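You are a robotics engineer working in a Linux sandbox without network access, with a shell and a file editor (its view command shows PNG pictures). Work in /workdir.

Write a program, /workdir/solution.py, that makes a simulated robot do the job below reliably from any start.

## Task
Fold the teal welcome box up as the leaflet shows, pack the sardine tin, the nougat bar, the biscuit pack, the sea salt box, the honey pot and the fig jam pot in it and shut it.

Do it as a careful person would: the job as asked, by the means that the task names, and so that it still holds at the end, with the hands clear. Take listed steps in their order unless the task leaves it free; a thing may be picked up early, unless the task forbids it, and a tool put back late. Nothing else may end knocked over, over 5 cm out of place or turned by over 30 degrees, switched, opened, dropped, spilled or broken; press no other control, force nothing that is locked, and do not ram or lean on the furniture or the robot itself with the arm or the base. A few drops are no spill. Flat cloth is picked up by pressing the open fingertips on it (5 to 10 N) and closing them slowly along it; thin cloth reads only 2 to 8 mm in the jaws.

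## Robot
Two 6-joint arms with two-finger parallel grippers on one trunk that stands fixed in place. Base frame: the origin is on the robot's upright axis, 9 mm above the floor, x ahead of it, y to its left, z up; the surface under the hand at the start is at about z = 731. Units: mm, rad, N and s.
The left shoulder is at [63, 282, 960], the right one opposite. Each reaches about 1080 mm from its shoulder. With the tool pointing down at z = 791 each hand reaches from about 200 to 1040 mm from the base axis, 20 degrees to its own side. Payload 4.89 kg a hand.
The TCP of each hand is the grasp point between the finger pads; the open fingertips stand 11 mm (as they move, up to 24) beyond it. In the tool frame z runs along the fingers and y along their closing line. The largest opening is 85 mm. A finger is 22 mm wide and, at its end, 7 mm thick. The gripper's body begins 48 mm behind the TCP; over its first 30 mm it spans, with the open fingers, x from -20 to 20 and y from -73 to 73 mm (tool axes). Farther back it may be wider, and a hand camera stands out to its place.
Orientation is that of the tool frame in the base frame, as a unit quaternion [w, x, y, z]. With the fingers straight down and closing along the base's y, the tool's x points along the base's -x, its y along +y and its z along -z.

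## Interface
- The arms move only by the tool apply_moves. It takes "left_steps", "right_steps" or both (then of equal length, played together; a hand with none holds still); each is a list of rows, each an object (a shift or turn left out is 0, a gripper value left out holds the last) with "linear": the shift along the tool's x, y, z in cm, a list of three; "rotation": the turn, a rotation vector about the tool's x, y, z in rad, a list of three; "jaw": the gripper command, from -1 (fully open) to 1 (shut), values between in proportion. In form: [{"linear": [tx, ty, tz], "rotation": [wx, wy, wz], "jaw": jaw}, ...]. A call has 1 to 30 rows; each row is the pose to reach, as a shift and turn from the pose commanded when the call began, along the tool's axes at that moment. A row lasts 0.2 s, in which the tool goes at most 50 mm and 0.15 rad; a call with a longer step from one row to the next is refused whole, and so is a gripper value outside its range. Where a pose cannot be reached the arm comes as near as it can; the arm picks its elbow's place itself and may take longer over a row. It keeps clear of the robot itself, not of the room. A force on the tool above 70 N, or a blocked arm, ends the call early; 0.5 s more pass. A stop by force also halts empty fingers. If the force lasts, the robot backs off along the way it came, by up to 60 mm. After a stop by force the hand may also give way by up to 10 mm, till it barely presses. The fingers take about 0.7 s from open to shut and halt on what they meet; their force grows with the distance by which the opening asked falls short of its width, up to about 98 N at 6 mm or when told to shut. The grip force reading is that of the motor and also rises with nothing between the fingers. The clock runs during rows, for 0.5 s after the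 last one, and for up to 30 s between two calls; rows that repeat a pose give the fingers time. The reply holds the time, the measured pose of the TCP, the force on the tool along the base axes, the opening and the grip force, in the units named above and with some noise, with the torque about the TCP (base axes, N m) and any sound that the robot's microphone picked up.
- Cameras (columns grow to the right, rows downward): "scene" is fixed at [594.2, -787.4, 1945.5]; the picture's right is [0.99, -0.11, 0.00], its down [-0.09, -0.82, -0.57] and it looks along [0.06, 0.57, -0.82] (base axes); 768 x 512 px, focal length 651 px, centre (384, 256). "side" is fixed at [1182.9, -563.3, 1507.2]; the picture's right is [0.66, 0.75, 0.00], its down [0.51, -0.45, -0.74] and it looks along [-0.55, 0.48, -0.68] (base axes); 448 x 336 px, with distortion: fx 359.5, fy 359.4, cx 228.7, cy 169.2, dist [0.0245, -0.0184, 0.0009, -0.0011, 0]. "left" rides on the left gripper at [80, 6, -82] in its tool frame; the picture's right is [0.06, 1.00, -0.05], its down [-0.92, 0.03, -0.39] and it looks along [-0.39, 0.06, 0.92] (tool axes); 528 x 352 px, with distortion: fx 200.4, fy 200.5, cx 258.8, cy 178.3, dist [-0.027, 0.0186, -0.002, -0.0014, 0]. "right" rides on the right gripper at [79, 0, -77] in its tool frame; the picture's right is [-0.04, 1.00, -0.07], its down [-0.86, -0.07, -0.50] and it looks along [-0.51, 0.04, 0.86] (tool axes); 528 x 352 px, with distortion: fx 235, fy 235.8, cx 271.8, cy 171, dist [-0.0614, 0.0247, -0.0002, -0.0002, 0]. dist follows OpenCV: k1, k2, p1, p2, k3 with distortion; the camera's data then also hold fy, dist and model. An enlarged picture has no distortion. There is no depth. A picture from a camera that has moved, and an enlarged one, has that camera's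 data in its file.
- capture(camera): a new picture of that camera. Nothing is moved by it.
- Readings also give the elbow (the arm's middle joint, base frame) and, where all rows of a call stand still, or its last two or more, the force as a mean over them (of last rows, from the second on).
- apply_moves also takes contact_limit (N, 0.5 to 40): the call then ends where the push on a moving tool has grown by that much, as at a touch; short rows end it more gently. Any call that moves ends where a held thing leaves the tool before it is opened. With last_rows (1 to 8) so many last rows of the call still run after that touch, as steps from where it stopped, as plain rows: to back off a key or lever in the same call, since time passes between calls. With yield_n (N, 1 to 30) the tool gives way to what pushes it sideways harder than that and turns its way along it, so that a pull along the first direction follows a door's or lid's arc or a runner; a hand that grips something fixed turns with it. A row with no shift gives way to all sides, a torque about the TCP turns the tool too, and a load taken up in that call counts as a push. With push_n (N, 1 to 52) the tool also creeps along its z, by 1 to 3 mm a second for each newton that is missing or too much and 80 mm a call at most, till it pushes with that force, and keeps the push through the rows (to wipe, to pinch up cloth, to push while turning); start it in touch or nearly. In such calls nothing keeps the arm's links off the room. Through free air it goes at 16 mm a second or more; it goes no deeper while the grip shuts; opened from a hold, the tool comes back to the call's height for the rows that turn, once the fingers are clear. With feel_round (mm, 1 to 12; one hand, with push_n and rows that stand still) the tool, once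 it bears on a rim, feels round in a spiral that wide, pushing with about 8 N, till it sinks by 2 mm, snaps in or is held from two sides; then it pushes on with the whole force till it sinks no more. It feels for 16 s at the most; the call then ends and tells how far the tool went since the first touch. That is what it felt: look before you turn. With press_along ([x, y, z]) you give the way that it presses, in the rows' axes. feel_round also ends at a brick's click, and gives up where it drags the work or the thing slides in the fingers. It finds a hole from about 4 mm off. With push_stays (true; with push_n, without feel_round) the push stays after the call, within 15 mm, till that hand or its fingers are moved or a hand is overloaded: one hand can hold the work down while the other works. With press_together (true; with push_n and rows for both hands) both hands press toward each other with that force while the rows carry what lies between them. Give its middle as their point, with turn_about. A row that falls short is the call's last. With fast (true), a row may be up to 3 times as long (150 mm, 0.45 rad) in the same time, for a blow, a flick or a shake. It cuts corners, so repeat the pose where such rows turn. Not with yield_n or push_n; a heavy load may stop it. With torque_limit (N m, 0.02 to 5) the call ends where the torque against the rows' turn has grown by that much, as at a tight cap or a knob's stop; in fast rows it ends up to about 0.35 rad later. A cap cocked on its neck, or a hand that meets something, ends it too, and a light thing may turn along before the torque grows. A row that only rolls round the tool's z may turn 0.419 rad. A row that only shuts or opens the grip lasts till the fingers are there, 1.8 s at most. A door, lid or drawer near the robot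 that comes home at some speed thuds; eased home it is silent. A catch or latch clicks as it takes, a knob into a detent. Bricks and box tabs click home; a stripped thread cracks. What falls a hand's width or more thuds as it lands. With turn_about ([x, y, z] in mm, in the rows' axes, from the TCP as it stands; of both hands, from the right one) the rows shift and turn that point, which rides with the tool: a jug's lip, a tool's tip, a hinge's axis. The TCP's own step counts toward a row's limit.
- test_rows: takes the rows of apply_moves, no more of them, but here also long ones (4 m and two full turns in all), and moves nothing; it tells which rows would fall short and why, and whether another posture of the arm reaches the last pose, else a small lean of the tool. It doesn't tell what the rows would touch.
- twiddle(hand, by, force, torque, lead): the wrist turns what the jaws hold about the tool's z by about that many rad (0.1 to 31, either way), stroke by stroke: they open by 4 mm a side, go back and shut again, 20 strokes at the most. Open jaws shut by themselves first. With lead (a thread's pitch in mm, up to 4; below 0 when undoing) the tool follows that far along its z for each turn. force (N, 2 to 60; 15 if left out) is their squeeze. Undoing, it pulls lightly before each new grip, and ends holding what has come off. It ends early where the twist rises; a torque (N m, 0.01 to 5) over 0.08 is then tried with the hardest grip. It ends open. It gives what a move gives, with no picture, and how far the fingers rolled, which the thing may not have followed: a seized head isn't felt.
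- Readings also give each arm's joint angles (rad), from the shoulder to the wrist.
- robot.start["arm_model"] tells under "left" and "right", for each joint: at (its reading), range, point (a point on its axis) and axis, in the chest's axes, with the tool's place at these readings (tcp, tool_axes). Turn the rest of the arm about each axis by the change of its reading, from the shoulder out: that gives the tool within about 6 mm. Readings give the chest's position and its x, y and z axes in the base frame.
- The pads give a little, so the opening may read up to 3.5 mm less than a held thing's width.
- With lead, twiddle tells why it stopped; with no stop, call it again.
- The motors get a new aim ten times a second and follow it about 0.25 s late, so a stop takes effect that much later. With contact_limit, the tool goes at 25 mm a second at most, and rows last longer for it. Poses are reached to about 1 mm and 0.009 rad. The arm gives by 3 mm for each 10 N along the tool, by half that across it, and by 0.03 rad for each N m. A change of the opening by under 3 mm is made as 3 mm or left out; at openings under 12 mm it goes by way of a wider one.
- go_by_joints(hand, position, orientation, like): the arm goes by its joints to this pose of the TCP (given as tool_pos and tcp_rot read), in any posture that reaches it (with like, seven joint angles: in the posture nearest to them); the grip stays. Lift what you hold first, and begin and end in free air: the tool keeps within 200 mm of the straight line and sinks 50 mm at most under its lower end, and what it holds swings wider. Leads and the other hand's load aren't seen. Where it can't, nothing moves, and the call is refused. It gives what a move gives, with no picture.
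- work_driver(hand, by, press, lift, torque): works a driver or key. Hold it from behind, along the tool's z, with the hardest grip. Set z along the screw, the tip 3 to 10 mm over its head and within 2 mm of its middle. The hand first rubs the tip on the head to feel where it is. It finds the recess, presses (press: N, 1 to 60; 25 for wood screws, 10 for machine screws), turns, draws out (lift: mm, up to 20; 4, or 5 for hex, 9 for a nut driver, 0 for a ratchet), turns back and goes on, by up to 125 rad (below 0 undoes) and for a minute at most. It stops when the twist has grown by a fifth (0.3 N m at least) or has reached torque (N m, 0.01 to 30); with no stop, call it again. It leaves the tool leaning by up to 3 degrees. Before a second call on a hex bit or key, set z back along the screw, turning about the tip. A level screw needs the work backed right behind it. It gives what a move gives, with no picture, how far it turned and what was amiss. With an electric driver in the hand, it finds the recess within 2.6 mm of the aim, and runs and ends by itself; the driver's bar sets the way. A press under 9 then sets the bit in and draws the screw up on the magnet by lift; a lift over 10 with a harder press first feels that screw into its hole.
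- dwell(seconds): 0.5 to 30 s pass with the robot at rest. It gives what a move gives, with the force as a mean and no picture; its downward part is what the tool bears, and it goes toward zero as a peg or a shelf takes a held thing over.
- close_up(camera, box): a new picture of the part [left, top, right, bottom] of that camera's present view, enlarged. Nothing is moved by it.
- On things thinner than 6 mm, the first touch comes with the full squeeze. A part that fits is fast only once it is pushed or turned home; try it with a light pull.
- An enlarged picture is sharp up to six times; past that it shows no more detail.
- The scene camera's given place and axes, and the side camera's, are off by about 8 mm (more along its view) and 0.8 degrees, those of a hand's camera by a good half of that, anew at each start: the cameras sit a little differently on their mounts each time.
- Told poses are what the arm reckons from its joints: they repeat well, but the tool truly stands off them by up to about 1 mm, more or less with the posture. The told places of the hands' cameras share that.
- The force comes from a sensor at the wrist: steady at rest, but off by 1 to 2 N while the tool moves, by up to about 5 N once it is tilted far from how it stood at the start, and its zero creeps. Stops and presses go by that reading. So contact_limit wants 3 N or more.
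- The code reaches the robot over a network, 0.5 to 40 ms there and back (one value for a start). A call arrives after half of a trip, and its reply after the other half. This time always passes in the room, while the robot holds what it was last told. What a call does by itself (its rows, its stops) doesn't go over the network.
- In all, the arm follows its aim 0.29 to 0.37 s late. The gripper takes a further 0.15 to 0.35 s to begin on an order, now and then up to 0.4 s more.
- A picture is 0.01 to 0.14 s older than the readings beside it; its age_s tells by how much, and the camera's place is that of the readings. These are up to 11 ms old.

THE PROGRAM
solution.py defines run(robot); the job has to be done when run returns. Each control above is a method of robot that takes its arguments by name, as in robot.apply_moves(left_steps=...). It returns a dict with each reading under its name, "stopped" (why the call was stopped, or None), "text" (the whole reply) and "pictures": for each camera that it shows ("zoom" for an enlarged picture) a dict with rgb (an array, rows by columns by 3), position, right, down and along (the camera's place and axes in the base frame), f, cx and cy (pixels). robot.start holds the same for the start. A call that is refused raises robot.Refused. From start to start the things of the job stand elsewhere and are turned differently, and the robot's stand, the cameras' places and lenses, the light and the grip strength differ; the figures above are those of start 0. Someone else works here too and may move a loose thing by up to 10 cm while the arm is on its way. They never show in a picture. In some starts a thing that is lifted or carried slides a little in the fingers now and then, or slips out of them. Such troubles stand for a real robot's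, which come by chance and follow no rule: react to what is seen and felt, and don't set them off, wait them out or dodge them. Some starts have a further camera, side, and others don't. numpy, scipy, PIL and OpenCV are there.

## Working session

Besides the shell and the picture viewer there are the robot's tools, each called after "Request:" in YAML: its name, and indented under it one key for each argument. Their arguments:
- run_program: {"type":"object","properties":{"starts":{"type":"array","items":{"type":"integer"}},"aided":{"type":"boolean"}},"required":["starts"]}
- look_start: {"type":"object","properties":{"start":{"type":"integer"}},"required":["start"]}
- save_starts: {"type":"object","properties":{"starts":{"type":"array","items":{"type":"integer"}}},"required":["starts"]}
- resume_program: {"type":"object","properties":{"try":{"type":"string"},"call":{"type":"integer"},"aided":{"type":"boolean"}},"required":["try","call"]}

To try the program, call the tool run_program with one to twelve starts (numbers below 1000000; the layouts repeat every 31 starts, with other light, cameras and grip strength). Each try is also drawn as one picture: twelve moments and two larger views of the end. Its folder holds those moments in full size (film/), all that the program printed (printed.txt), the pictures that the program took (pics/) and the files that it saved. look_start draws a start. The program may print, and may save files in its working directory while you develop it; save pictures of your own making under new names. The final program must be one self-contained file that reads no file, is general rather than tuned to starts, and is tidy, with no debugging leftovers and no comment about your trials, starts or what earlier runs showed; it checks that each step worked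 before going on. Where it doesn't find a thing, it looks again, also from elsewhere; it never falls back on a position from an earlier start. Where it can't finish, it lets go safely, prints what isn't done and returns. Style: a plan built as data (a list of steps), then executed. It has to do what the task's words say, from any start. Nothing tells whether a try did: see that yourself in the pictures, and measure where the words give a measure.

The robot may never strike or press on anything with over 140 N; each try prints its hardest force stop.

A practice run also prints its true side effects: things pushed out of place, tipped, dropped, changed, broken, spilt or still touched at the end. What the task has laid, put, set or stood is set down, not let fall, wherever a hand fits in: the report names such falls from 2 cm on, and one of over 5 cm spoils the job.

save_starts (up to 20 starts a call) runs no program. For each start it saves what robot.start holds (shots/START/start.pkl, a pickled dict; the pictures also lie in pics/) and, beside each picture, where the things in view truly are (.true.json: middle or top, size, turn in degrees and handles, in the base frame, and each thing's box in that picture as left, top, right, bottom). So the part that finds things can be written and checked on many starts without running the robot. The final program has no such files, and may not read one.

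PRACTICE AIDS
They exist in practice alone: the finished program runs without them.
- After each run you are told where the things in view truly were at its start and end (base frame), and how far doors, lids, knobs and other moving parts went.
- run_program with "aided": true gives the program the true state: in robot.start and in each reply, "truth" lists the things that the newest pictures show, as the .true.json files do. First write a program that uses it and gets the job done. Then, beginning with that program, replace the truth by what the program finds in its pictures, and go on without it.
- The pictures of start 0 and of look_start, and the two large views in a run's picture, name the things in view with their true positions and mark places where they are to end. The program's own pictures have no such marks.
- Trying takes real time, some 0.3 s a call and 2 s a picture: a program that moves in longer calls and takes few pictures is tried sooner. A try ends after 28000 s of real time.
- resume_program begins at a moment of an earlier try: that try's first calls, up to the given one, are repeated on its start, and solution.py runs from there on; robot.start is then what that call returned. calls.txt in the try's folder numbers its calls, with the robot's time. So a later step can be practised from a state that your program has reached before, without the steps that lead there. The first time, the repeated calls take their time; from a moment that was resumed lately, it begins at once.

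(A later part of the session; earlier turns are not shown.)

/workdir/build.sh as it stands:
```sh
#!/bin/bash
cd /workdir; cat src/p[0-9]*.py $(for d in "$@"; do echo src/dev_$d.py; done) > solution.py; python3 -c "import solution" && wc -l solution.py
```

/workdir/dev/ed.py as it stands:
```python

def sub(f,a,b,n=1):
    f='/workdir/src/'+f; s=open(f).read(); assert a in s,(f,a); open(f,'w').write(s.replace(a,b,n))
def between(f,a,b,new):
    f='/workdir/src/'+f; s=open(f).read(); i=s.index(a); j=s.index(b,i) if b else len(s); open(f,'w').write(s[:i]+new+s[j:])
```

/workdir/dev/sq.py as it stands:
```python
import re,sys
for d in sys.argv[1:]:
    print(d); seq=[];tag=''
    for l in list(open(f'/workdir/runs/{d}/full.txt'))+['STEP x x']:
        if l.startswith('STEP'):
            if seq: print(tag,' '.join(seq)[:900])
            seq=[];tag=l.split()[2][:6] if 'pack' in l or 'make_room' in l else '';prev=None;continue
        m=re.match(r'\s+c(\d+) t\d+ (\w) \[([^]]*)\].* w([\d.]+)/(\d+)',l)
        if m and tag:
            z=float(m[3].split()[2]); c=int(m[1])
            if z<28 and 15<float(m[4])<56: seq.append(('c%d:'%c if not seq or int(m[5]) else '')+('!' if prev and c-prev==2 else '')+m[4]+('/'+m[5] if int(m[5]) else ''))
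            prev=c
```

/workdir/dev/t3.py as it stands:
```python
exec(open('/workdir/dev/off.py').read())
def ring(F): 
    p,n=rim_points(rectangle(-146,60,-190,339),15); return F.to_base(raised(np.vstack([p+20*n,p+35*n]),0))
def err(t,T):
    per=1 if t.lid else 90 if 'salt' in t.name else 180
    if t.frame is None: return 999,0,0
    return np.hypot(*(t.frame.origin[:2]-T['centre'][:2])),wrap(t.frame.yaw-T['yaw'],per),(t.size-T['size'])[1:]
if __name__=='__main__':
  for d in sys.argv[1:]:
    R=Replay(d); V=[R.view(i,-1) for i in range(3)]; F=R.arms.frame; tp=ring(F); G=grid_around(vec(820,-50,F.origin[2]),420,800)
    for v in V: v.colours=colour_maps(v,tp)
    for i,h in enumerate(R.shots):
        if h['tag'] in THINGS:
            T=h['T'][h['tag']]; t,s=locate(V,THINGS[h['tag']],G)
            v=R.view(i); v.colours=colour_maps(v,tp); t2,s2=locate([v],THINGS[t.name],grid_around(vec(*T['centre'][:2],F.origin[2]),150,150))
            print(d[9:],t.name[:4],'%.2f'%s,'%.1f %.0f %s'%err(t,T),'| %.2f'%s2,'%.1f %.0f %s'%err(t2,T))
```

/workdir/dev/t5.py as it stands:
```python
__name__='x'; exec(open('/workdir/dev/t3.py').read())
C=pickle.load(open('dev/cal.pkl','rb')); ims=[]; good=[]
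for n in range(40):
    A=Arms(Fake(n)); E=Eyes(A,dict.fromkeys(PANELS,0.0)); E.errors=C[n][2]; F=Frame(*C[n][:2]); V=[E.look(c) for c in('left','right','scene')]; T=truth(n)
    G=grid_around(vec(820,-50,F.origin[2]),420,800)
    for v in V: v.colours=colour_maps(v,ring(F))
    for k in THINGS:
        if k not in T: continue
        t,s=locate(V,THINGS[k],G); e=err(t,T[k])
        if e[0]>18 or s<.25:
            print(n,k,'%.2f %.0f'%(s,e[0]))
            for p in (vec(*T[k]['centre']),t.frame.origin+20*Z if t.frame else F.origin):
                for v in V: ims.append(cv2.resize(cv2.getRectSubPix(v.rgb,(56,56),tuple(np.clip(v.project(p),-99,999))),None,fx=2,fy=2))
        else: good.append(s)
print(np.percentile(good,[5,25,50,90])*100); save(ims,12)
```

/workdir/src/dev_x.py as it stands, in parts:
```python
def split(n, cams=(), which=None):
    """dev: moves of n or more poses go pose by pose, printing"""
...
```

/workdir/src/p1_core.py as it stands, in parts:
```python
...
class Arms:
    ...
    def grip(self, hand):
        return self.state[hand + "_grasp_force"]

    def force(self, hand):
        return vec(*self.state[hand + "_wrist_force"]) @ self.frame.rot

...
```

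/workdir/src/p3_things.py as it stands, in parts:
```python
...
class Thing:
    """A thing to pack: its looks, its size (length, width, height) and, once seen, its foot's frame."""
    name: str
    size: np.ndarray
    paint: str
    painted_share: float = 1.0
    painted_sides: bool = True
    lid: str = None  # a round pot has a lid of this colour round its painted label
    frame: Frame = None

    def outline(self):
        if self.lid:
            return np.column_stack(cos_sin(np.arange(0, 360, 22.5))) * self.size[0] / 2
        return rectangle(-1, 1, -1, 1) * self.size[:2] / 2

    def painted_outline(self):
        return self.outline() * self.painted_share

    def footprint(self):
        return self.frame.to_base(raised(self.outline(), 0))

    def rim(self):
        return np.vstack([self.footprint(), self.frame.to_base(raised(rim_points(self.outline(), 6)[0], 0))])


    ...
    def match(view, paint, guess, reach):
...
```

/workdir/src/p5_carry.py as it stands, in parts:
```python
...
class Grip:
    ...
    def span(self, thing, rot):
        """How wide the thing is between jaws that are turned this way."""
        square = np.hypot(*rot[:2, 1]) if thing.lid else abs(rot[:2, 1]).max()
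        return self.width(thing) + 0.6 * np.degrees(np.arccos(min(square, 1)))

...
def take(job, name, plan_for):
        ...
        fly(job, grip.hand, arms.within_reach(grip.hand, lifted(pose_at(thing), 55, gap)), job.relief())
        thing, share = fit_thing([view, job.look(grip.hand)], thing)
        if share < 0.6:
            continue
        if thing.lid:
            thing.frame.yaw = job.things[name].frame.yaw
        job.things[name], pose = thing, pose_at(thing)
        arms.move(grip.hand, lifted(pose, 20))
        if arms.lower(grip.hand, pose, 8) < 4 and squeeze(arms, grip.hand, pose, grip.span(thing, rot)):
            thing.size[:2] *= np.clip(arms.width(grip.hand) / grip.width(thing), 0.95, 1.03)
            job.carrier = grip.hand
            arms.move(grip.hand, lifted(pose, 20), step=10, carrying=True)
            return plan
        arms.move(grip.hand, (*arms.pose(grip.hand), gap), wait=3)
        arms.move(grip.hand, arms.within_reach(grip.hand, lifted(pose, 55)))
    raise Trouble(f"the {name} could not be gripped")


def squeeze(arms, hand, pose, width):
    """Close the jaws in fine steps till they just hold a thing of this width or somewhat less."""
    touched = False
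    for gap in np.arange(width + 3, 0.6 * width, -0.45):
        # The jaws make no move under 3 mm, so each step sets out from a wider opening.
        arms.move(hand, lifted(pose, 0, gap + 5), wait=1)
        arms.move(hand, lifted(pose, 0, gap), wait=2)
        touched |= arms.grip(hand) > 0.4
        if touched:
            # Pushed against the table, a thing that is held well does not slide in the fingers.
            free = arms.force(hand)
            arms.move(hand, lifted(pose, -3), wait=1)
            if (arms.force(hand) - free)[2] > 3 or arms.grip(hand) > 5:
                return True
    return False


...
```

```bash
cd /workdir && sed -n '450,460p' runs/066_start8/full.txt | sed -E 's/ (FW|WT|IW|FS|NS|FFE|NFE)[0-9]+//g; s/ +/ /g' | cut -c1-110; python3 dev/sq.py 066_start8 066_start0 066_start16 066_start19 | cut -c1-170; python3 dev/t5.py
```

```text
 c510 t876 l [ -5. -333.3 18.8] e [-0.9 -0.1 0.8] F [-1.1 -0. -0.9] w41.1/0
 c511 t877 l [ -5. -333.4 18.2] e [-0.9 -0.2 0.3] F [-1.1 -0. 0.4] w46.4/0
 c512 t878 l [ -4.9 -333.3 18.6] e [-0.8 -0.1 0.6] F [-1.1 0.1 0.5] w41.1/0
 c513 t880 l [ -4.8 -333.2 18.3] e [-0.7 -0. 0.3] F [-0.9 0.2 0.4] w45.2/0
 c514 t881 l [ -5.1 -333.5 18.4] e [-1. -0.2 0.5] F [-0.9 -0.2 -0.5] w41.1/2
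 c515 t882 l [ -5.2 -333.6 15.9] e [-1.1 -0.4 1. ] F [-0.9 -0.9 2.3] w41.1/2
 c516 t884 l [ -4.7 -333.6 18.7] e [-0.6 -0.4 0.8] F [-0.4 -0.7 0.5] w45.2/0
 c517 t886 l [ -4.7 -333.6 18.3] e [-0.6 -0.4 0.3] F [-0.7 -0.7 0.4] w41.1/25
 c518 t887 l [ -5.1 -333.6 18.1] e [-1. -0.4 3.1] F [-0.9 -0.2 3.4] w41.1/24
 c519 t888 l [ -4.7 -333.6 38.5] e [-0.6 -0.4 0.5] F [-0.8 -0.2 -0.2] w38.4/0 stopped in row 3 (left hand): th
 c520 t891 l [ -15.7 -335. 180. ] e [ 0.7 -0.1 -0.2] F [-1.4 -0.3 0. ] w85.2/0 flap58
066_start8
after c28:50.0 45.2 50.0 44.9 49.1 44.0 49.1 44.0 49.1 44.0 47.9 43.2 47.9 43.2 47.3 c43:42.0/1 42.0 47.3 42.0 42.0 46.1 c49:41.7/2 c50:41.7/1 45.6 c52:41.7/2 c53:41.7/2 
sardin c327:55.9 50.8 54.7 50.0 54.7 50.0 54.1 48.8 54.1 48.8 52.9 c338:48.8/2 c339:48.8/2 52.4 c341:48.8/2 c342:48.8/2 52.4 c344:48.5/18 c345:48.5/18 c352:48.5/18 53.6
nougat c364:55.3 39.3 34.3 39.3 33.2 38.4 33.2 38.4 33.2 37.2 32.5 37.2 32.5 36.4 31.3 36.4 31.3 35.2 30.4 35.5 30.4 34.3 c386:30.4/2 c387:30.4/2 34.3 c390:!29.6/24 c391:
biscui c411:50.8 46.1 50.0 44.9 50.0 44.9 48.8 44.0 48.8 44.0 47.9 42.8 47.9 42.8 47.9 42.0 46.8 42.0 46.8 c430:41.7/2 c431:41.7/2 45.6 c433:41.7/2 c434:41.7/2 c439:41.7/
sea c452:52.4 47.3 52.4 47.3 52.4 47.3 51.2 46.4 51.2 46.4 50.3 45.2 50.3 45.2 49.1 44.9 48.8 44.9 48.8 c471:44.4/2 c472:44.4/2 48.5 c474:44.4/3 c475:44.4/4 c480:44.4/3 4
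honey c493:50.0 44.9 50.0 44.9 48.8 44.0 48.8 44.0 47.9 42.8 47.9 42.8 46.8 42.0 46.8 42.0 46.1 41.1 46.4 41.1 45.2 c514:41.1/2 c515:41.1/2 45.2 c517:41.1/25 c518:41.1/24
fig c565:51.2 46.4 50.3 45.2 50.3 45.2 50.3 45.2 49.1 44.4 49.1 44.4 48.5 43.2 48.5 43.2 47.3 42.3 47.3 42.3 46.4 c586:41.7/1 41.7 46.8 c589:41.7/2 c590:41.7/2 45.6 c592:
066_start0
sardin c304:55.2 55.2 55.2 55.2 54.0 54.3 54.3 54.3 53.5 53.5 53.5 53.5 c322:52.9/2 c323:52.9/3 52.4 53.2 52.4 52.4 52.4 51.2 51.5 51.2 51.2 55.2 50.4 50.4 55.2 50.1 50.1
nougat c376:40.3 c377:35.3/1 35.3 39.2 34.4 33.9 39.2 34.4 34.4 38.4 33.3 33.3 38.4 33.3 33.3 37.2 32.5 32.5 37.2 31.9 31.9 36.1 31.1 31.1 36.4 31.1 31.1 35.6 30.5 30.5 3
biscui c530:55.2 50.4 54.3 49.3 54.3 49.3 54.3 49.3 53.2 48.4 53.2 48.4 52.4 c543:47.6/1 c544:47.6/2 52.4 c546:47.6/1 c547:47.6/1 51.5 c549:47.3/3 c550:47.3/5 c555:47.3/4
sea c568:50.4 45.6 50.4 45.1 49.3 44.5 49.3 44.5 49.3 44.0 48.4 43.1 48.4 42.3 47.3 42.3 47.3 42.3 46.5 c587:41.7/1 c588:41.7/2 c593:41.7/2 46.5
honey c605:47.3 42.3 47.3 42.3 46.5 41.2 46.5 41.7 45.6 40.3 45.6 40.9 44.8 c618:39.5/1 c619:39.5/1 44.8 39.5 39.5 43.7 c624:39.5/3 c625:39.5/3 c632:39.5/3 44.8
fig c645:50.1 44.8 50.1 45.1 50.1 45.1 c651:48.7/1 44.0 48.7 44.0 47.9 42.8 47.9 42.8 42.8 47.6 42.0 42.0 46.8 41.7 42.0 46.8 41.7 41.7 45.9 40.9 40.9 45.9 40.0 40.0 44.8
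066_start16
after c32:52.1 47.1 51.3 46.0 51.3 46.0 50.2 45.2 50.2 45.2 49.0 44.1 49.0 44.1 47.9 43.3 47.9 43.3 47.9 43.3 47.1 42.2 47.1 42.2 46.0 c57:41.4/2 c58:41.4/3 45.6 c60:41.0
sardin c285:51.3 51.3 55.1 50.5 55.1 50.5 54.3 49.0 54.3 49.0 53.2 48.3 53.2 48.3 53.2 47.1 52.4 47.1 52.4 47.1 51.3 c307:46.7/2 c308:46.7/3 50.5 c310:46.7/5 c311:46.7/6 
nougat c338:40.7 35.7 39.5 35.0 39.5 35.0 38.8 33.4 38.8 33.4 37.6 32.7 37.6 32.7 37.6 32.7 36.9 31.5 36.9 31.5 35.7 c359:31.2/2 c360:31.2/3 35.3 c362:30.8/5 c363:31.2/5 
biscui c384:51.7 46.7 51.7 46.7 50.9 45.6 50.9 45.6 49.8 44.8 49.8 44.8 48.6 43.7 48.6 43.7 47.5 42.9 47.5 42.9 46.7 42.9 46.7 c407:42.2/1 c408:42.2/1 46.7 c410:41.4/3 c4
sea c428:54.3 49.0 53.2 48.3 53.2 48.3 53.2 48.3 52.4 47.1 52.4 47.1 51.3 46.4 51.3 46.4 50.5 45.2 50.5 45.2 49.0 c449:44.8/2 c450:44.5/2 49.8 c452:44.8/1 c453:44.8/1 48.
honey c475:47.9 42.9 47.9 42.2 46.7 42.2 46.7 42.2 46.0 40.7 46.0 41.0 45.2 39.9 45.2 39.9 44.1 c492:39.9/4 c493:39.9/4 c498:39.9/4 44.8
fig c510:52.4 47.1 51.3 46.4 51.3 46.4 50.5 45.2 50.5 45.2 49.0 44.5 49.0 44.5 48.3 43.3 48.3 43.3 48.3 43.3 47.1 42.6 47.1 42.6 46.4 41.0 46.4 41.0 45.2 40.3 45.2 40.3 4
066_start19
sardin c276:55.2 49.1 54.3 49.1 54.3 49.1 53.2 48.4 53.2 48.4 52.4 47.2 52.4 47.2 51.2 c291:47.2/4 c292:47.2/4 50.8 c294:47.2/6 c295:47.2/6 c296:47.2/6 c300:47.2/6 52.0
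nougat c313:39.3 34.5 39.3 34.5 38.4 34.5 38.4 33.1 38.4 33.1 37.2 32.4 37.2 32.4 36.4 31.2 36.4 31.2 35.2 c332:30.4/1 c333:30.4/2 35.6 c335:30.8/1 30.8 34.8 c338:30.4/3 
biscui c359:49.1 44.5 48.4 43.2 48.4 43.2 47.2 42.4 47.2 42.4 46.4 41.2 46.4 41.2 46.4 41.2 45.2 c376:40.8/1 c377:40.8/1 44.9 c379:40.4/3 c380:40.4/4 c385:40.4/4 45.2
sea c398:53.2 48.0 53.2 48.0 52.0 47.2 52.0 47.2 51.2 46.4 51.2 46.4 50.4 45.2 50.4 45.2 49.1 44.5 49.1 44.5 49.1 44.5 48.4 c421:43.6/2 c422:43.6/3 47.6 c424:43.6/4 c425:
honey c443:50.4 45.2 49.1 44.5 49.1 44.5 48.4 43.6 48.4 43.6 47.2 c454:43.2/3 c455:43.2/4 c460:43.2/3 48.0
fig c473:54.0 48.8 52.8 48.0 52.8 48.0 52.0 46.8 52.0 46.8 50.8 46.0 50.8 46.0 50.8 46.0 50.1 44.9 50.1 44.9 48.8 43.9 48.8 43.9 48.0 c498:43.6/2 c499:43.6/3 c504:43.6/2
[51.  69.  77.7 90.3]Traceback (most recent call last):
  File "/workdir/dev/t5.py", line 15, in <module>
    print(np.percentile(good,[5,25,50,90])*100); save(ims,12)
                                                 ~~~~^^^^^^^^
  File "<string>", line 13, in save
ValueError: max() iterable argument is empty
```

```bash
cd /workdir && cat > dev/sq2.py <<'E'
import sys,re
# push-down tests per squeeze: width/reading:force
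for d in sys.argv[1:]:
    out=[]; prev=None; tag=''
    for l in open(f'/workdir/runs/{d}/full.txt'):
        if l.startswith('STEP'): tag=l.split()[2][:3]; continue
        m=re.match(r'\s+c(\d+) t\d+ (\w) \[(.*?)\] e \[(.*?)\] F \[(.*?)\] w([\d.]+)/(\d+)',l)
        if not m: continue
        p,e,F=[list(map(float,m.group(i).split())) for i in (3,4,5)]; c=[a-b for a,b in zip(p,e)]; cur=(c,F[2],float(m.group(6)),m.group(7))
        if prev and abs(c[0]-prev[0][0])+abs(c[1]-prev[0][1])<.4 and 2.7<prev[0][2]-c[2]<4.3 and cur[2]>27 and tag in 'aft sar nou bis sea hon fig':
            out.append((tag,'%.1f/%s:%.1f'%(cur[2],cur[3],cur[1]-prev[1])))
        prev=cur
    s=''; last=None
    for t,x in out: s+=(' | '+t if t!=last else '')+' '+x; last=t
    print(d[4:],s[:400])
E
python3 dev/sq2.py 066_start{8,0,16,19,22,29,24}
```

```text
start8  | aft 42.0/0:-0.1 42.0/0:1.0 41.7/1:1.2 41.7/2:2.5 41.7/3:2.7 41.1/4:4.2 | sar 48.8/2:0.8 48.8/2:2.1 48.5/18:3.6 | nou 30.4/2:1.8 29.6/23:4.8 | bis 41.7/2:2.3 41.7/2:3.1 | sea 44.4/2:2.2 44.4/4:3.6 | hon 41.1/2:2.8 41.1/24:3.0 41.7/1:1.8 42.0/2:3.4 | fig 41.7/0:1.5 41.7/2:2.0 41.7/2:2.3 41.7/24:5.6
start0  | sar 68.0/0:1.4 67.2/0:2.1 67.2/0:1.9 66.4/1:1.4 66.4/0:0.1 65.2/1:1.5 65.5/0:0.7 64.4/0:0.9 64.4/0:0.6 63.6/1:2.0 63.6/0:1.3 62.4/1:1.7 62.7/0:0.3 61.6/2:2.1 61.6/0:1.2 60.8/0:1.7 60.8/1:0.5 59.9/1:1.2 59.9/1:0.6 58.8/0:0.8 58.8/0:0.5 58.0/1:1.4 58.0/1:0.1 57.1/1:1.3 57.1/0:0.5 56.0/0:0.7 56.0/0:0.4 55.2/0:0.7 55.2/0:0.3 54.3/0:0.8 54.3/0:0.3 53.5/0:1.2 53.5/0:0.2 52.9/3:4.4 51.5/0:-0.2 51.2/0:
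start16  | aft 41.4/3:2.6 41.4/5:4.6 | sar 46.7/3:1.5 46.7/6:4.8 | nou 31.2/3:2.4 31.2/5:4.5 | bis 42.2/1:0.9 41.4/4:4.1 | sea 44.5/2:2.5 44.8/1:1.4 44.5/5:4.1 | hon 39.9/4:3.9 | fig 40.3/6:5.4
start19  | sar 47.2/4:3.0 47.2/6:4.5 | nou 30.4/2:2.5 30.8/0:1.0 30.4/4:3.3 | bis 40.8/1:1.8 40.4/4:3.5 | sea 43.6/3:2.1 43.6/5:4.4 | hon 43.2/4:3.4 | fig 43.6/3:3.3
start22  | sar 53.1/0:0.5 53.1/0:0.2 51.9/0:0.2 51.9/0:0.4 51.9/5:4.3 | nou 32.4/2:3.6 | bis 43.5/1:2.7 43.2/4:4.2 | sea 41.7/2:3.5 | hon 42.9/0:0.6 42.0/0:0.7 42.0/0:0.6 42.0/0:-0.6 40.8/0:0.0 40.8/0:0.7 40.5/3:4.9 | fig 40.5/3:4.7
start29  | aft 46.0/3:4.4 | sar 48.0/2:3.5 | nou 30.8/2:2.8 30.4/3:6.0 | bis 46.0/2:3.8 | sea 39.8/4:5.6 | hon 38.2/0:1.2 38.2/0:0.2 38.2/4:3.0 38.2/5:3.5 | fig 38.6/2:3.7
start24  | aft 41.3/2:4.2 33.6/2:3.1
```

```bash
cd /workdir && python3 - <<'E'
exec(open('/workdir/dev/ed.py').read())
sub('p5_carry.py','squeeze(arms, grip.hand, pose, grip.span(thing, rot)):','squeeze(arms, grip.hand, pose, grip.span(thing, rot), thing.carton):')
sub('p5_carry.py','def squeeze(arms, hand, pose, width):','def squeeze(arms, hand, pose, width, frail):')
sub('p5_carry.py','''            if (arms.force(hand) - free)[2] > 3 or arms.grip(hand) > 5:''','''            enough = 1.7 if frail and arms.grip(hand) > 1 else 3
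            if (arms.force(hand) - free)[2] > enough or arms.grip(hand) > 5:''')
E
sed -i 's/painted_sides: bool = True/carton: bool = True  # a carton is frail, and painted on its sides too/; s/painted_sides/carton/g' src/p3_things.py; grep -l painted_sides dev/* src/*; ./build.sh log b
```

```text
1995 solution.py
```

Request:
run_program:
  starts: [24,39,33,34,35,37,38,40,42,43,44,45]
  aided: true

```text
start 24: the program ran to its end; ended at 974 s after 545 calls; force stops 0; side effects: none; picture: runs/067_start24/film.png
truly, at the start (base frame, mm): teal welcome box middle [814.0, 162.0, 748.0], turned 176.0 degrees; sardine tin middle [811.0, 483.0, 757.0], turned 103.0 degrees; teal welcome box inside top [814.0, 160.0, 749.0], turned 176.0 degrees; nougat bar middle [813.0, -259.0, 757.0], turned 79.0 degrees; biscuit pack middle [704.0, -193.0, 761.0], turned -22.0 degrees; sea salt box middle [901.0, 437.0, 763.0], turned -5.0 degrees; honey pot middle [711.0, -373.0, 764.0], turned -128.0 degrees; fig jam pot middle [916.0, 529.0, 764.0], turned 157.0 degrees; teal welcome box right lid wing middle [688.0, -51.0, 748.0], turned to 0.0 degrees (shut 90.0, open 0.0); teal welcome box lid flap middle [793.0, -156.0, 748.0], turned to 0.0 degrees (shut 90.0, open 0.0); teal welcome box right back ear middle [686.0, 59.0, 748.0], turned to 0.0 degrees (shut 90.0, open 0.0); teal welcome box lid middle [799.0, -55.0, 748.0], turned to 0.0 degrees (shut 90.0, open 0.0); teal welcome box back wall middle [806.0, 51.0, 748.0], turned to -0.0 degrees (shut 90.0, open 0.0); teal welcome box right side middle [693.0, 170.0, 748.0], turned to 0.0 degrees (shut 90.0, open 0.0); teal welcome box left lid wing middle [910.0, -65.0, 748.0], turned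 to 0.0 degrees (shut 90.0, open 0.0); teal welcome box left back ear middle [927.0, 43.0, 748.0], turned to 0.0 degrees (shut 90.0, open 0.0)
truly, at the end (base frame, mm): teal welcome box middle [798.0, 140.0, 748.0], turned -177.0 degrees; sardine tin middle [840.0, 174.0, 760.0], turned -177.0 degrees; teal welcome box inside top [798.0, 138.0, 749.0], turned -177.0 degrees; nougat bar middle [824.0, 81.0, 760.0], turned 3.0 degrees; biscuit pack middle [746.0, 171.0, 764.0], turned 4.0 degrees; sea salt box middle [745.0, 100.0, 766.0], turned 3.0 degrees; honey pot middle [854.0, 125.0, 767.0], turned -87.0 degrees; fig jam pot middle [796.0, 123.0, 767.0], turned -152.0 degrees; teal welcome box right front ear middle [726.0, 219.0, 773.0], turned to 89.6 degrees (shut 90.0, open 0.0); teal welcome box wall top middle [793.0, 223.0, 797.0], turned to 80.8 degrees (shut 90.0, open 0.0); teal welcome box front wall middle [793.0, 226.0, 772.0], turned to 89.5 degrees (shut 90.0, open 0.0); teal welcome box lid flap middle [794.0, 215.0, 777.0], turned to 87.1 degrees (shut 90.0, open 0.0); teal welcome box inner wall middle [794.0, 219.0, 774.0], turned to 98.3 degrees (shut 90.0, open 0.0); teal welcome box right lid wing middle [706.0, 131.0, 778.0], turned to 87.7 degrees (shut 90.0, open 0.0)
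truly, parts that move: teal welcome box right lid wing turns from 90 (shut) to 0 (open) degrees: 0 at the start, 0 to 98.4 on the way, 87.7 at the end; teal welcome box lid flap turns from 90 (shut) to 0 (open) degrees: 0 at the start, -1.7 to 115.5 on the way, 87.1 at the end; teal welcome box right back ear turns from 90 (shut) to 0 (open) degrees: 0 at the start, -58.3 to 117 on the way, 89.4 at the end; teal welcome box lid turns from 90 (shut) to 0 (open) degrees: 0 at the start, 0 to 92.5 on the way, 92.5 at the end; teal welcome box back wall turns from 90 (shut) to 0 (open) degrees: -0 at the start, -0 to 90.5 on the way, 87.4 at the end; teal welcome box right side turns from 90 (shut) to 0 (open) degrees: 0 at the start, 0 to 155.6 on the way, 89.2 at the end; teal welcome box left lid wing turns from 90 (shut) to 0 (open) degrees: 0 at the start, 0 to 145.1 on the way, 89.2 at the end; teal welcome box left back ear turns from 90 (shut) to 0 (open) degrees: 0 at the start, -52.4 to 115.9 on the way, 88.5 at the end
The box is folded, packed and shut.

start 39: the program ran to its end; ended at 882 s after 491 calls; force stops 0; side effects: none; picture: runs/067_start39/film.png
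truly, at the start (base frame, mm): teal welcome box middle [766.0, 94.0, 743.0], turned 165.0 degrees; sardine tin middle [1032.0, 308.0, 753.0], turned -3.0 degrees; teal welcome box inside top [766.0, 92.0, 744.0], turned 165.0 degrees; nougat bar middle [881.0, -466.0, 752.0], turned 13.0 degrees; biscuit pack middle [845.0, 335.0, 757.0], turned 149.0 degrees; sea salt box middle [922.0, -155.0, 758.0], turned 169.0 degrees; honey pot middle [795.0, 427.0, 759.0], turned -42.0 degrees; fig jam pot middle [652.0, -294.0, 759.0], turned -98.0 degrees; teal welcome box right front ear middle [678.0, 233.0, 743.0], turned to -0.0 degrees (shut 90.0, open 0.0); teal welcome box inner wall middle [808.0, 255.0, 743.0], turned to -0.0 degrees (shut 90.0, open 0.0); teal welcome box wall top middle [801.0, 229.0, 743.0], turned to -0.0 degrees (shut 90.0, open 0.0); teal welcome box front wall middle [794.0, 202.0, 743.0], turned to -0.0 degrees (shut 90.0, open 0.0); teal welcome box right side middle [649.0, 125.0, 743.0], turned to -0.0 degrees (shut 90.0, open 0.0); teal welcome box right lid wing middle [603.0, -91.0, 743.0], turned to 0.0 degrees (shut 90.0, open 0.0); teal welcome box lid flap middle [686.0, -214.0, 743.0], turned to 0.0 degrees (shut 90.0, open 0.0); tennis ball middle [964.0, 438.0, 778.0], turned 172.0 degrees
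truly, at the end (base frame, mm): teal welcome box middle [759.0, 86.0, 743.0], turned -179.0 degrees; sardine tin middle [802.0, 120.0, 756.0], turned 1.0 degrees; teal welcome box inside top [759.0, 84.0, 744.0], turned -179.0 degrees; nougat bar middle [784.0, 25.0, 755.0], turned 2.0 degrees; biscuit pack middle [708.0, 119.0, 760.0], turned -179.0 degrees; sea salt box middle [702.0, 47.0, 761.0], turned 4.0 degrees; honey pot middle [816.0, 69.0, 762.0], turned -132.0 degrees; fig jam pot middle [756.0, 65.0, 762.0], turned -52.0 degrees; teal welcome box right front ear middle [689.0, 168.0, 768.0], turned to 89.6 degrees (shut 90.0, open 0.0); teal welcome box wall top middle [757.0, 169.0, 792.0], turned to 81.3 degrees (shut 90.0, open 0.0); teal welcome box front wall middle [756.0, 173.0, 767.0], turned to 89.5 degrees (shut 90.0, open 0.0); teal welcome box inner wall middle [757.0, 165.0, 769.0], turned to 97.8 degrees (shut 90.0, open 0.0); teal welcome box lid flap middle [757.0, 161.0, 771.0], turned to 87.0 degrees (shut 90.0, open 0.0)
truly, parts that move: teal welcome box right front ear turns from 90 (shut) to 0 (open) degrees: -0 at the start, -71.6 to 111.7 on the way, 89.6 at the end; teal welcome box inner wall turns from 90 (shut) to 0 (open) degrees: -0 at the start, -0 to 110.3 on the way, 97.8 at the end; teal welcome box wall top turns from 90 (shut) to 0 (open) degrees: -0 at the start, -0 to 99 on the way, 81.3 at the end; teal welcome box front wall turns from 90 (shut) to 0 (open) degrees: -0 at the start, -0 to 90.8 on the way, 89.5 at the end; teal welcome box right side turns from 90 (shut) to 0 (open) degrees: -0 at the start, -0 to 159.1 on the way, 89.2 at the end; teal welcome box right lid wing turns from 90 (shut) to 0 (open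) degrees: 0 at the start, 0 to 101.4 on the way, 87.7 at the end; teal welcome box lid flap turns from 90 (shut) to 0 (open) degrees: 0 at the start, -1.6 to 117.1 on the way, 87 at the end; teal welcome box right back ear turns from 90 (shut) to 0 (open) degrees: 0 at the start, -71.6 to 114.8 on the way, 83.7 at the end
The box is folded, packed and shut.

start 33: the program ran to its end; ended at 880 s after 488 calls; force stops 0; side effects: none; picture: runs/067_start33/film.png
truly, at the start (base frame, mm): teal welcome box middle [808.0, -146.0, 735.0], turned 156.0 degrees; sardine tin middle [874.0, -613.0, 744.0], turned 110.0 degrees; teal welcome box inside top [807.0, -148.0, 736.0], turned 156.0 degrees; nougat bar middle [921.0, 161.0, 744.0], turned -59.0 degrees; biscuit pack middle [729.0, -582.0, 748.0], turned -106.0 degrees; sea salt box middle [767.0, 254.0, 749.0], turned -18.0 degrees; honey pot middle [733.0, 169.0, 753.0], turned 155.0 degrees; fig jam pot middle [641.0, -576.0, 753.0], turned 116.0 degrees; teal welcome box right front ear middle [744.0, 6.0, 735.0], turned to -0.0 degrees (shut 90.0, open 0.0); teal welcome box lid flap middle [676.0, -436.0, 735.0], turned to 0.0 degrees (shut 90.0, open 0.0); teal welcome box right side middle [698.0, -96.0, 735.0], turned to 0.0 degrees (shut 90.0, open 0.0); teal welcome box inner wall middle [877.0, 5.0, 735.0], turned to -0.0 degrees (shut 90.0, open 0.0); teal welcome box wall top middle [866.0, -20.0, 735.0], turned to -0.0 degrees (shut 90.0, open 0.0); teal welcome box front wall middle [854.0, -45.0, 735.0], turned to -0.0 degrees (shut 90.0, open 0.0); teal welcome box right lid wing middle [615.0, -301.0, 735.0], turned to 0.0 degrees (shut 90.0, open 0.0); teal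 welcome box lid middle [718.0, -344.0, 735.0], turned to 0.0 degrees (shut 90.0, open 0.0)
truly, at the end (base frame, mm): teal welcome box middle [760.0, -70.0, 735.0], turned 161.0 degrees; sardine tin middle [814.0, -53.0, 747.0], turned 161.0 degrees; teal welcome box inside top [760.0, -71.0, 736.0], turned 161.0 degrees; nougat bar middle [765.0, -136.0, 747.0], turned -19.0 degrees; biscuit pack middle [725.0, -19.0, 751.0], turned 160.0 degrees; sea salt box middle [697.0, -87.0, 752.0], turned -19.0 degrees; honey pot middle [805.0, -106.0, 756.0], turned 166.0 degrees; fig jam pot middle [749.0, -87.0, 756.0], turned 156.0 degrees; teal welcome box back wall middle [732.0, -153.0, 759.0], turned to 87.4 degrees (shut 90.0, open 0.0)
truly, parts that move: teal welcome box right front ear turns from 90 (shut) to 0 (open) degrees: -0 at the start, -69 to 111.7 on the way, 89.6 at the end; teal welcome box lid flap turns from 90 (shut) to 0 (open) degrees: 0 at the start, -4.1 to 116.7 on the way, 86.7 at the end; teal welcome box right side turns from 90 (shut) to 0 (open) degrees: 0 at the start, 0 to 158.4 on the way, 89.3 at the end; teal welcome box inner wall turns from 90 (shut) to 0 (open) degrees: -0 at the start, -0 to 109.5 on the way, 98.1 at the end; teal welcome box wall top turns from 90 (shut) to 0 (open) degrees: -0 at the start, -0 to 98.9 on the way, 81 at the end; teal welcome box front wall turns from 90 (shut) to 0 (open) degrees: -0 at the start, -0 to 90.8 on the way, 89.5 at the end; teal welcome box right lid wing turns from 90 (shut) to 0 (open) degrees: 0 at the start, 0 to 100.4 on the way, 87.8 at the end; teal welcome box lid turns from 90 (shut) to 0 (open) degrees: 0 at the start, -0.5 to 92.9 on the way, 92.9 at the end
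The box is folded, packed and shut.

start 34: the program ran to its end; ended at 878 s after 485 calls; force stops 0; side effects: none; picture: runs/067_start34/film.png
truly, at the start (base frame, mm): teal welcome box middle [773.0, 15.0, 735.0], turned 176.0 degrees; sardine tin middle [731.0, 343.0, 744.0], turned -148.0 degrees; teal welcome box inside top [773.0, 14.0, 736.0], turned 176.0 degrees; nougat bar middle [684.0, -384.0, 744.0], turned 159.0 degrees; biscuit pack middle [628.0, -458.0, 748.0], turned -87.0 degrees; sea salt box middle [874.0, -385.0, 750.0], turned 2.0 degrees; honey pot middle [627.0, 311.0, 752.0], turned 121.0 degrees; fig jam pot middle [748.0, 432.0, 752.0], turned 50.0 degrees; teal welcome box right front ear middle [661.0, 137.0, 735.0], turned to -0.0 degrees (shut 90.0, open 0.0); teal welcome box lid flap middle [749.0, -303.0, 735.0], turned to 0.0 degrees (shut 90.0, open 0.0); teal welcome box inner wall middle [786.0, 181.0, 735.0], turned to -0.0 degrees (shut 90.0, open 0.0); teal welcome box wall top middle [784.0, 154.0, 735.0], turned to -0.0 degrees (shut 90.0, open 0.0); teal welcome box right lid wing middle [646.0, -196.0, 735.0], turned to 0.0 degrees (shut 90.0, open 0.0); teal welcome box lid middle [757.0, -201.0, 735.0], turned to 0.0 degrees (shut 90.0, open 0.0); teal welcome box front wall middle [782.0, 126.0, 735.0], turned to -0.0 degrees (shut 90.0, open 0.0); tennis ball middle [933.0, 335.0, 770.0], turned -107.0 degrees
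truly, at the end (base frame, mm): sardine tin middle [779.0, 75.0, 747.0], turned 175.0 degrees; nougat bar middle [752.0, -19.0, 747.0], turned 175.0 degrees; biscuit pack middle [687.0, 82.0, 751.0], turned -5.0 degrees; sea salt box middle [675.0, 11.0, 753.0], turned -5.0 degrees; honey pot middle [788.0, 24.0, 755.0], turned 40.0 degrees; fig jam pot middle [727.0, 26.0, 755.0], turned 106.0 degrees; teal welcome box wall top middle [740.0, 126.0, 784.0], turned to 81.8 degrees (shut 90.0, open 0.0)
truly, parts that move: teal welcome box right front ear turns from 90 (shut) to 0 (open) degrees: -0 at the start, -63 to 110.7 on the way, 89.6 at the end; teal welcome box lid flap turns from 90 (shut) to 0 (open) degrees: 0 at the start, -1.6 to 116.5 on the way, 87.3 at the end; teal welcome box inner wall turns from 90 (shut) to 0 (open) degrees: -0 at the start, -0 to 109.5 on the way, 97.3 at the end; teal welcome box wall top turns from 90 (shut) to 0 (open) degrees: -0 at the start, -0 to 98.4 on the way, 81.8 at the end; teal welcome box right lid wing turns from 90 (shut) to 0 (open) degrees: 0 at the start, 0 to 101.7 on the way, 87.7 at the end; teal welcome box lid turns from 90 (shut) to 0 (open) degrees: 0 at the start, -1.3 to 92.3 on the way, 92.3 at the end; teal welcome box front wall turns from 90 (shut) to 0 (open) degrees: -0 at the start, -0 to 90.7 on the way, 89.5 at the end; teal welcome box right side turns from 90 (shut) to 0 (open) degrees: 0 at the start, 0 to 157.1 on the way, 89.2 at the end
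The box is folded, packed and shut.

start 35: the program ran to its end; ended at 903 s after 506 calls; force stops 0; side effects: none; picture: runs/067_start35/film.png
truly, at the start (base frame, mm): teal welcome box middle [764.0, 84.0, 747.0], turned 171.0 degrees; sardine tin middle [898.0, -282.0, 757.0], turned 58.0 degrees; teal welcome box inside top [764.0, 83.0, 749.0], turned 171.0 degrees; nougat bar middle [664.0, 416.0, 757.0], turned 2.0 degrees; biscuit pack middle [985.0, -238.0, 761.0], turned 97.0 degrees; sea salt box middle [675.0, 497.0, 763.0], turned 66.0 degrees; honey pot middle [699.0, -348.0, 764.0], turned -169.0 degrees; fig jam pot middle [763.0, 455.0, 764.0], turned 164.0 degrees; teal welcome box right front ear middle [662.0, 214.0, 747.0], turned to -0.0 degrees (shut 90.0, open 0.0); teal welcome box inner wall middle [789.0, 249.0, 747.0], turned to -0.0 degrees (shut 90.0, open 0.0); tennis ball middle [873.0, 403.0, 783.0], turned -93.0 degrees; teal welcome box wall top middle [785.0, 222.0, 747.0], turned to -0.0 degrees (shut 90.0, open 0.0); teal welcome box front wall middle [781.0, 194.0, 747.0], turned to -0.0 degrees (shut 90.0, open 0.0); teal welcome box right side middle [644.0, 103.0, 747.0], turned to 0.0 degrees (shut 90.0, open 0.0); grey lost property dish middle [873.0, 403.0, 758.0], turned -93.0 degrees
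truly, at the end (base frame, mm): teal welcome box middle [747.0, 90.0, 747.0], turned 171.0 degrees; sardine tin middle [796.0, 116.0, 760.0], turned -9.0 degrees; teal welcome box inside top [747.0, 89.0, 749.0], turned 171.0 degrees; nougat bar middle [761.0, 26.0, 760.0], turned -9.0 degrees; biscuit pack middle [983.0, -239.0, 761.0], turned 97.0 degrees; sea salt box middle [675.0, 497.0, 763.0], turned 66.0 degrees; honey pot middle [699.0, -348.0, 764.0], turned -169.0 degrees; fig jam pot middle [763.0, 455.0, 764.0], turned 164.0 degrees; teal welcome box lid flap middle [705.0, -173.0, 877.0], turned to 58.6 degrees (shut 90.0, open 0.0); teal welcome box right front ear middle [693.0, 184.0, 773.0], turned to 89.6 degrees (shut 90.0, open 0.0); teal welcome box wall top middle [760.0, 173.0, 797.0], turned to 81.0 degrees (shut 90.0, open 0.0); teal welcome box right lid wing middle [625.0, -84.0, 830.0], turned to 86.2 degrees (shut 90.0, open 0.0); tennis ball middle [873.0, 403.0, 783.0], turned -93.0 degrees; teal welcome box lid middle [716.0, -107.0, 812.0], turned to 9.4 degrees (shut 90.0, open 0.0); teal welcome box front wall middle [761.0, 176.0, 772.0], turned to 89.5 degrees (shut 90.0, open 0.0); teal welcome box inner wall middle [760.0, 169.0, 773.0], turned to 98.1 degrees (shut 90.0, open 0.0)
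truly, parts that move: teal welcome box right front ear turns from 90 (shut) to 0 (open) degrees: -0 at the start, -59.5 to 112.2 on the way, 89.6 at the end; teal welcome box inner wall turns from 90 (shut) to 0 (open) degrees: -0 at the start, -0 to 109.3 on the way, 98.1 at the end; teal welcome box wall top turns from 90 (shut) to 0 (open) degrees: -0 at the start, -0 to 98.4 on the way, 81 at the end; teal welcome box front wall turns from 90 (shut) to 0 (open) degrees: -0 at the start, -0 to 90.6 on the way, 89.5 at the end; teal welcome box right side turns from 90 (shut) to 0 (open) degrees: 0 at the start, 0 to 155.8 on the way, 88.8 at the end; teal welcome box lid flap turns from 90 (shut) to 0 (open) degrees: 0 at the start, -1.1 to 117.1 on the way, 58.6 at the end; teal welcome box right back ear turns from 90 (shut) to 0 (open) degrees: 0 at the start, -59.4 to 116 on the way, 84.3 at the end; teal welcome box back wall turns from 90 (shut) to 0 (open) degrees: -0 at the start, -0.1 to 67.7 on the way, 23.8 at the end
Trying again: the biscuit pack is not seen in its place in the box.
Trying again: the biscuit pack is not seen in its place in the box.
Trying again: the biscuit pack is not seen in its place in the box.
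Stopped: the biscuit pack is not seen in its place in the box. Not done: pack the biscuit pack; pack the sea salt box; pack the honey pot; pack the fig jam pot; shut the lid; leave the box clear of the table's edge.

start 37: the program ran to its end; ended at 295 s after 161 calls; force stops 0; side effects: none; picture: runs/067_start37/film.png
truly, at the start (base frame, mm): teal welcome box middle [718.0, 176.0, 736.0], turned -166.0 degrees; sardine tin middle [953.0, -217.0, 746.0], turned -134.0 degrees; teal welcome box inside top [718.0, 174.0, 737.0], turned -166.0 degrees; nougat bar middle [862.0, -396.0, 745.0], turned -3.0 degrees; biscuit pack middle [753.0, -229.0, 749.0], turned 75.0 degrees; sea salt box middle [709.0, 551.0, 752.0], turned -16.0 degrees; honey pot middle [631.0, 445.0, 752.0], turned -144.0 degrees; fig jam pot middle [579.0, 370.0, 752.0], turned -96.0 degrees; tennis ball middle [794.0, 468.0, 771.0], turned -131.0 degrees; teal welcome box inner wall middle [678.0, 338.0, 736.0], turned to -0.0 degrees (shut 90.0, open 0.0); teal welcome box wall top middle [685.0, 311.0, 736.0], turned to -0.0 degrees (shut 90.0, open 0.0); grey lost property dish middle [794.0, 468.0, 747.0], turned -131.0 degrees; teal welcome box right lid wing middle [662.0, -65.0, 736.0], turned to 0.0 degrees (shut 90.0, open 0.0); teal welcome box front wall middle [691.0, 284.0, 736.0], turned to -0.0 degrees (shut 90.0, open 0.0); teal welcome box lid flap middle [794.0, -134.0, 736.0], turned to 0.0 degrees (shut 90.0, open 0.0); teal welcome box left front ear middle [809.0, 314.0, 736.0], turned to -0.0 degrees (shut 90.0, open 0.0)
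truly, at the end (base frame, mm): teal welcome box middle [718.0, 176.0, 736.0], turned -166.0 degrees; sardine tin middle [953.0, -217.0, 746.0], turned -134.0 degrees; teal welcome box inside top [718.0, 174.0, 738.0], turned -166.0 degrees; nougat bar middle [862.0, -396.0, 745.0], turned -3.0 degrees; biscuit pack middle [783.0, -245.0, 749.0], turned 14.0 degrees; sea salt box middle [709.0, 551.0, 752.0], turned -16.0 degrees; honey pot middle [631.0, 445.0, 752.0], turned -144.0 degrees; fig jam pot middle [579.0, 370.0, 752.0], turned -96.0 degrees; teal welcome box wall top middle [698.0, 257.0, 786.0], turned to 71.4 degrees (shut 90.0, open 0.0); teal welcome box right front ear middle [632.0, 241.0, 761.0], turned to 89.6 degrees (shut 90.0, open 0.0); teal welcome box front wall middle [697.0, 260.0, 761.0], turned to 89.3 degrees (shut 90.0, open 0.0); teal welcome box inner wall middle [699.0, 252.0, 763.0], turned to 102.1 degrees (shut 90.0, open 0.0); tennis ball middle [794.0, 468.0, 771.0], turned -131.0 degrees; teal welcome box left front ear middle [763.0, 273.0, 761.0], turned to 89.6 degrees (shut 90.0, open 0.0); grey lost property dish middle [794.0, 468.0, 747.0], turned -131.0 degrees; teal welcome box right side middle [624.0, 153.0, 761.0], turned to 89.5 degrees (shut 90.0, open 0.0)
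truly, parts that move: teal welcome box inner wall turns from 90 (shut) to 0 (open) degrees: -0 at the start, -0 to 102.4 on the way, 102.1 at the end; teal welcome box wall top turns from 90 (shut) to 0 (open) degrees: -0 at the start, -0 to 94.8 on the way, 71.4 at the end; teal welcome box right lid wing turns from 90 (shut) to 0 (open) degrees: 0 at the start, 0 to 0 on the way, 0 at the end; teal welcome box front wall turns from 90 (shut) to 0 (open) degrees: -0 at the start, -0 to 90.7 on the way, 89.3 at the end; teal welcome box lid flap turns from 90 (shut) to 0 (open) degrees: 0 at the start, 0 to 0 on the way, -0 at the end; teal welcome box left front ear turns from 90 (shut) to 0 (open) degrees: -0 at the start, -59.3 to 113.9 on the way, 89.6 at the end; teal welcome box right front ear turns from 90 (shut) to 0 (open) degrees: -0 at the start, -63.6 to 113.8 on the way, 89.6 at the end; teal welcome box right side turns from 90 (shut) to 0 (open) degrees: 0 at the start, 0 to 157.3 on the way, 89.5 at the end
Trying again: the inner wall has jammed.
Trying again: the box is not seen clearly.
Stopped: the box is not seen clearly. Not done: roll the inner wall over the ears; turn the far back ear in; turn the near back ear in; raise the back wall; take the lid up; fold the far wing in; fold the near wing in; fold the flap; pack the sardine tin; pack the nougat bar; pack the biscuit pack; pack the sea salt box; pack the honey pot; pack the fig jam pot; shut the lid; leave the box clear of the table's edge.

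start 38: the program ran to its end; ended at 497 s after 258 calls; force stops 1, the hardest at 70 N; side effects: none; picture: runs/067_start38/film.png
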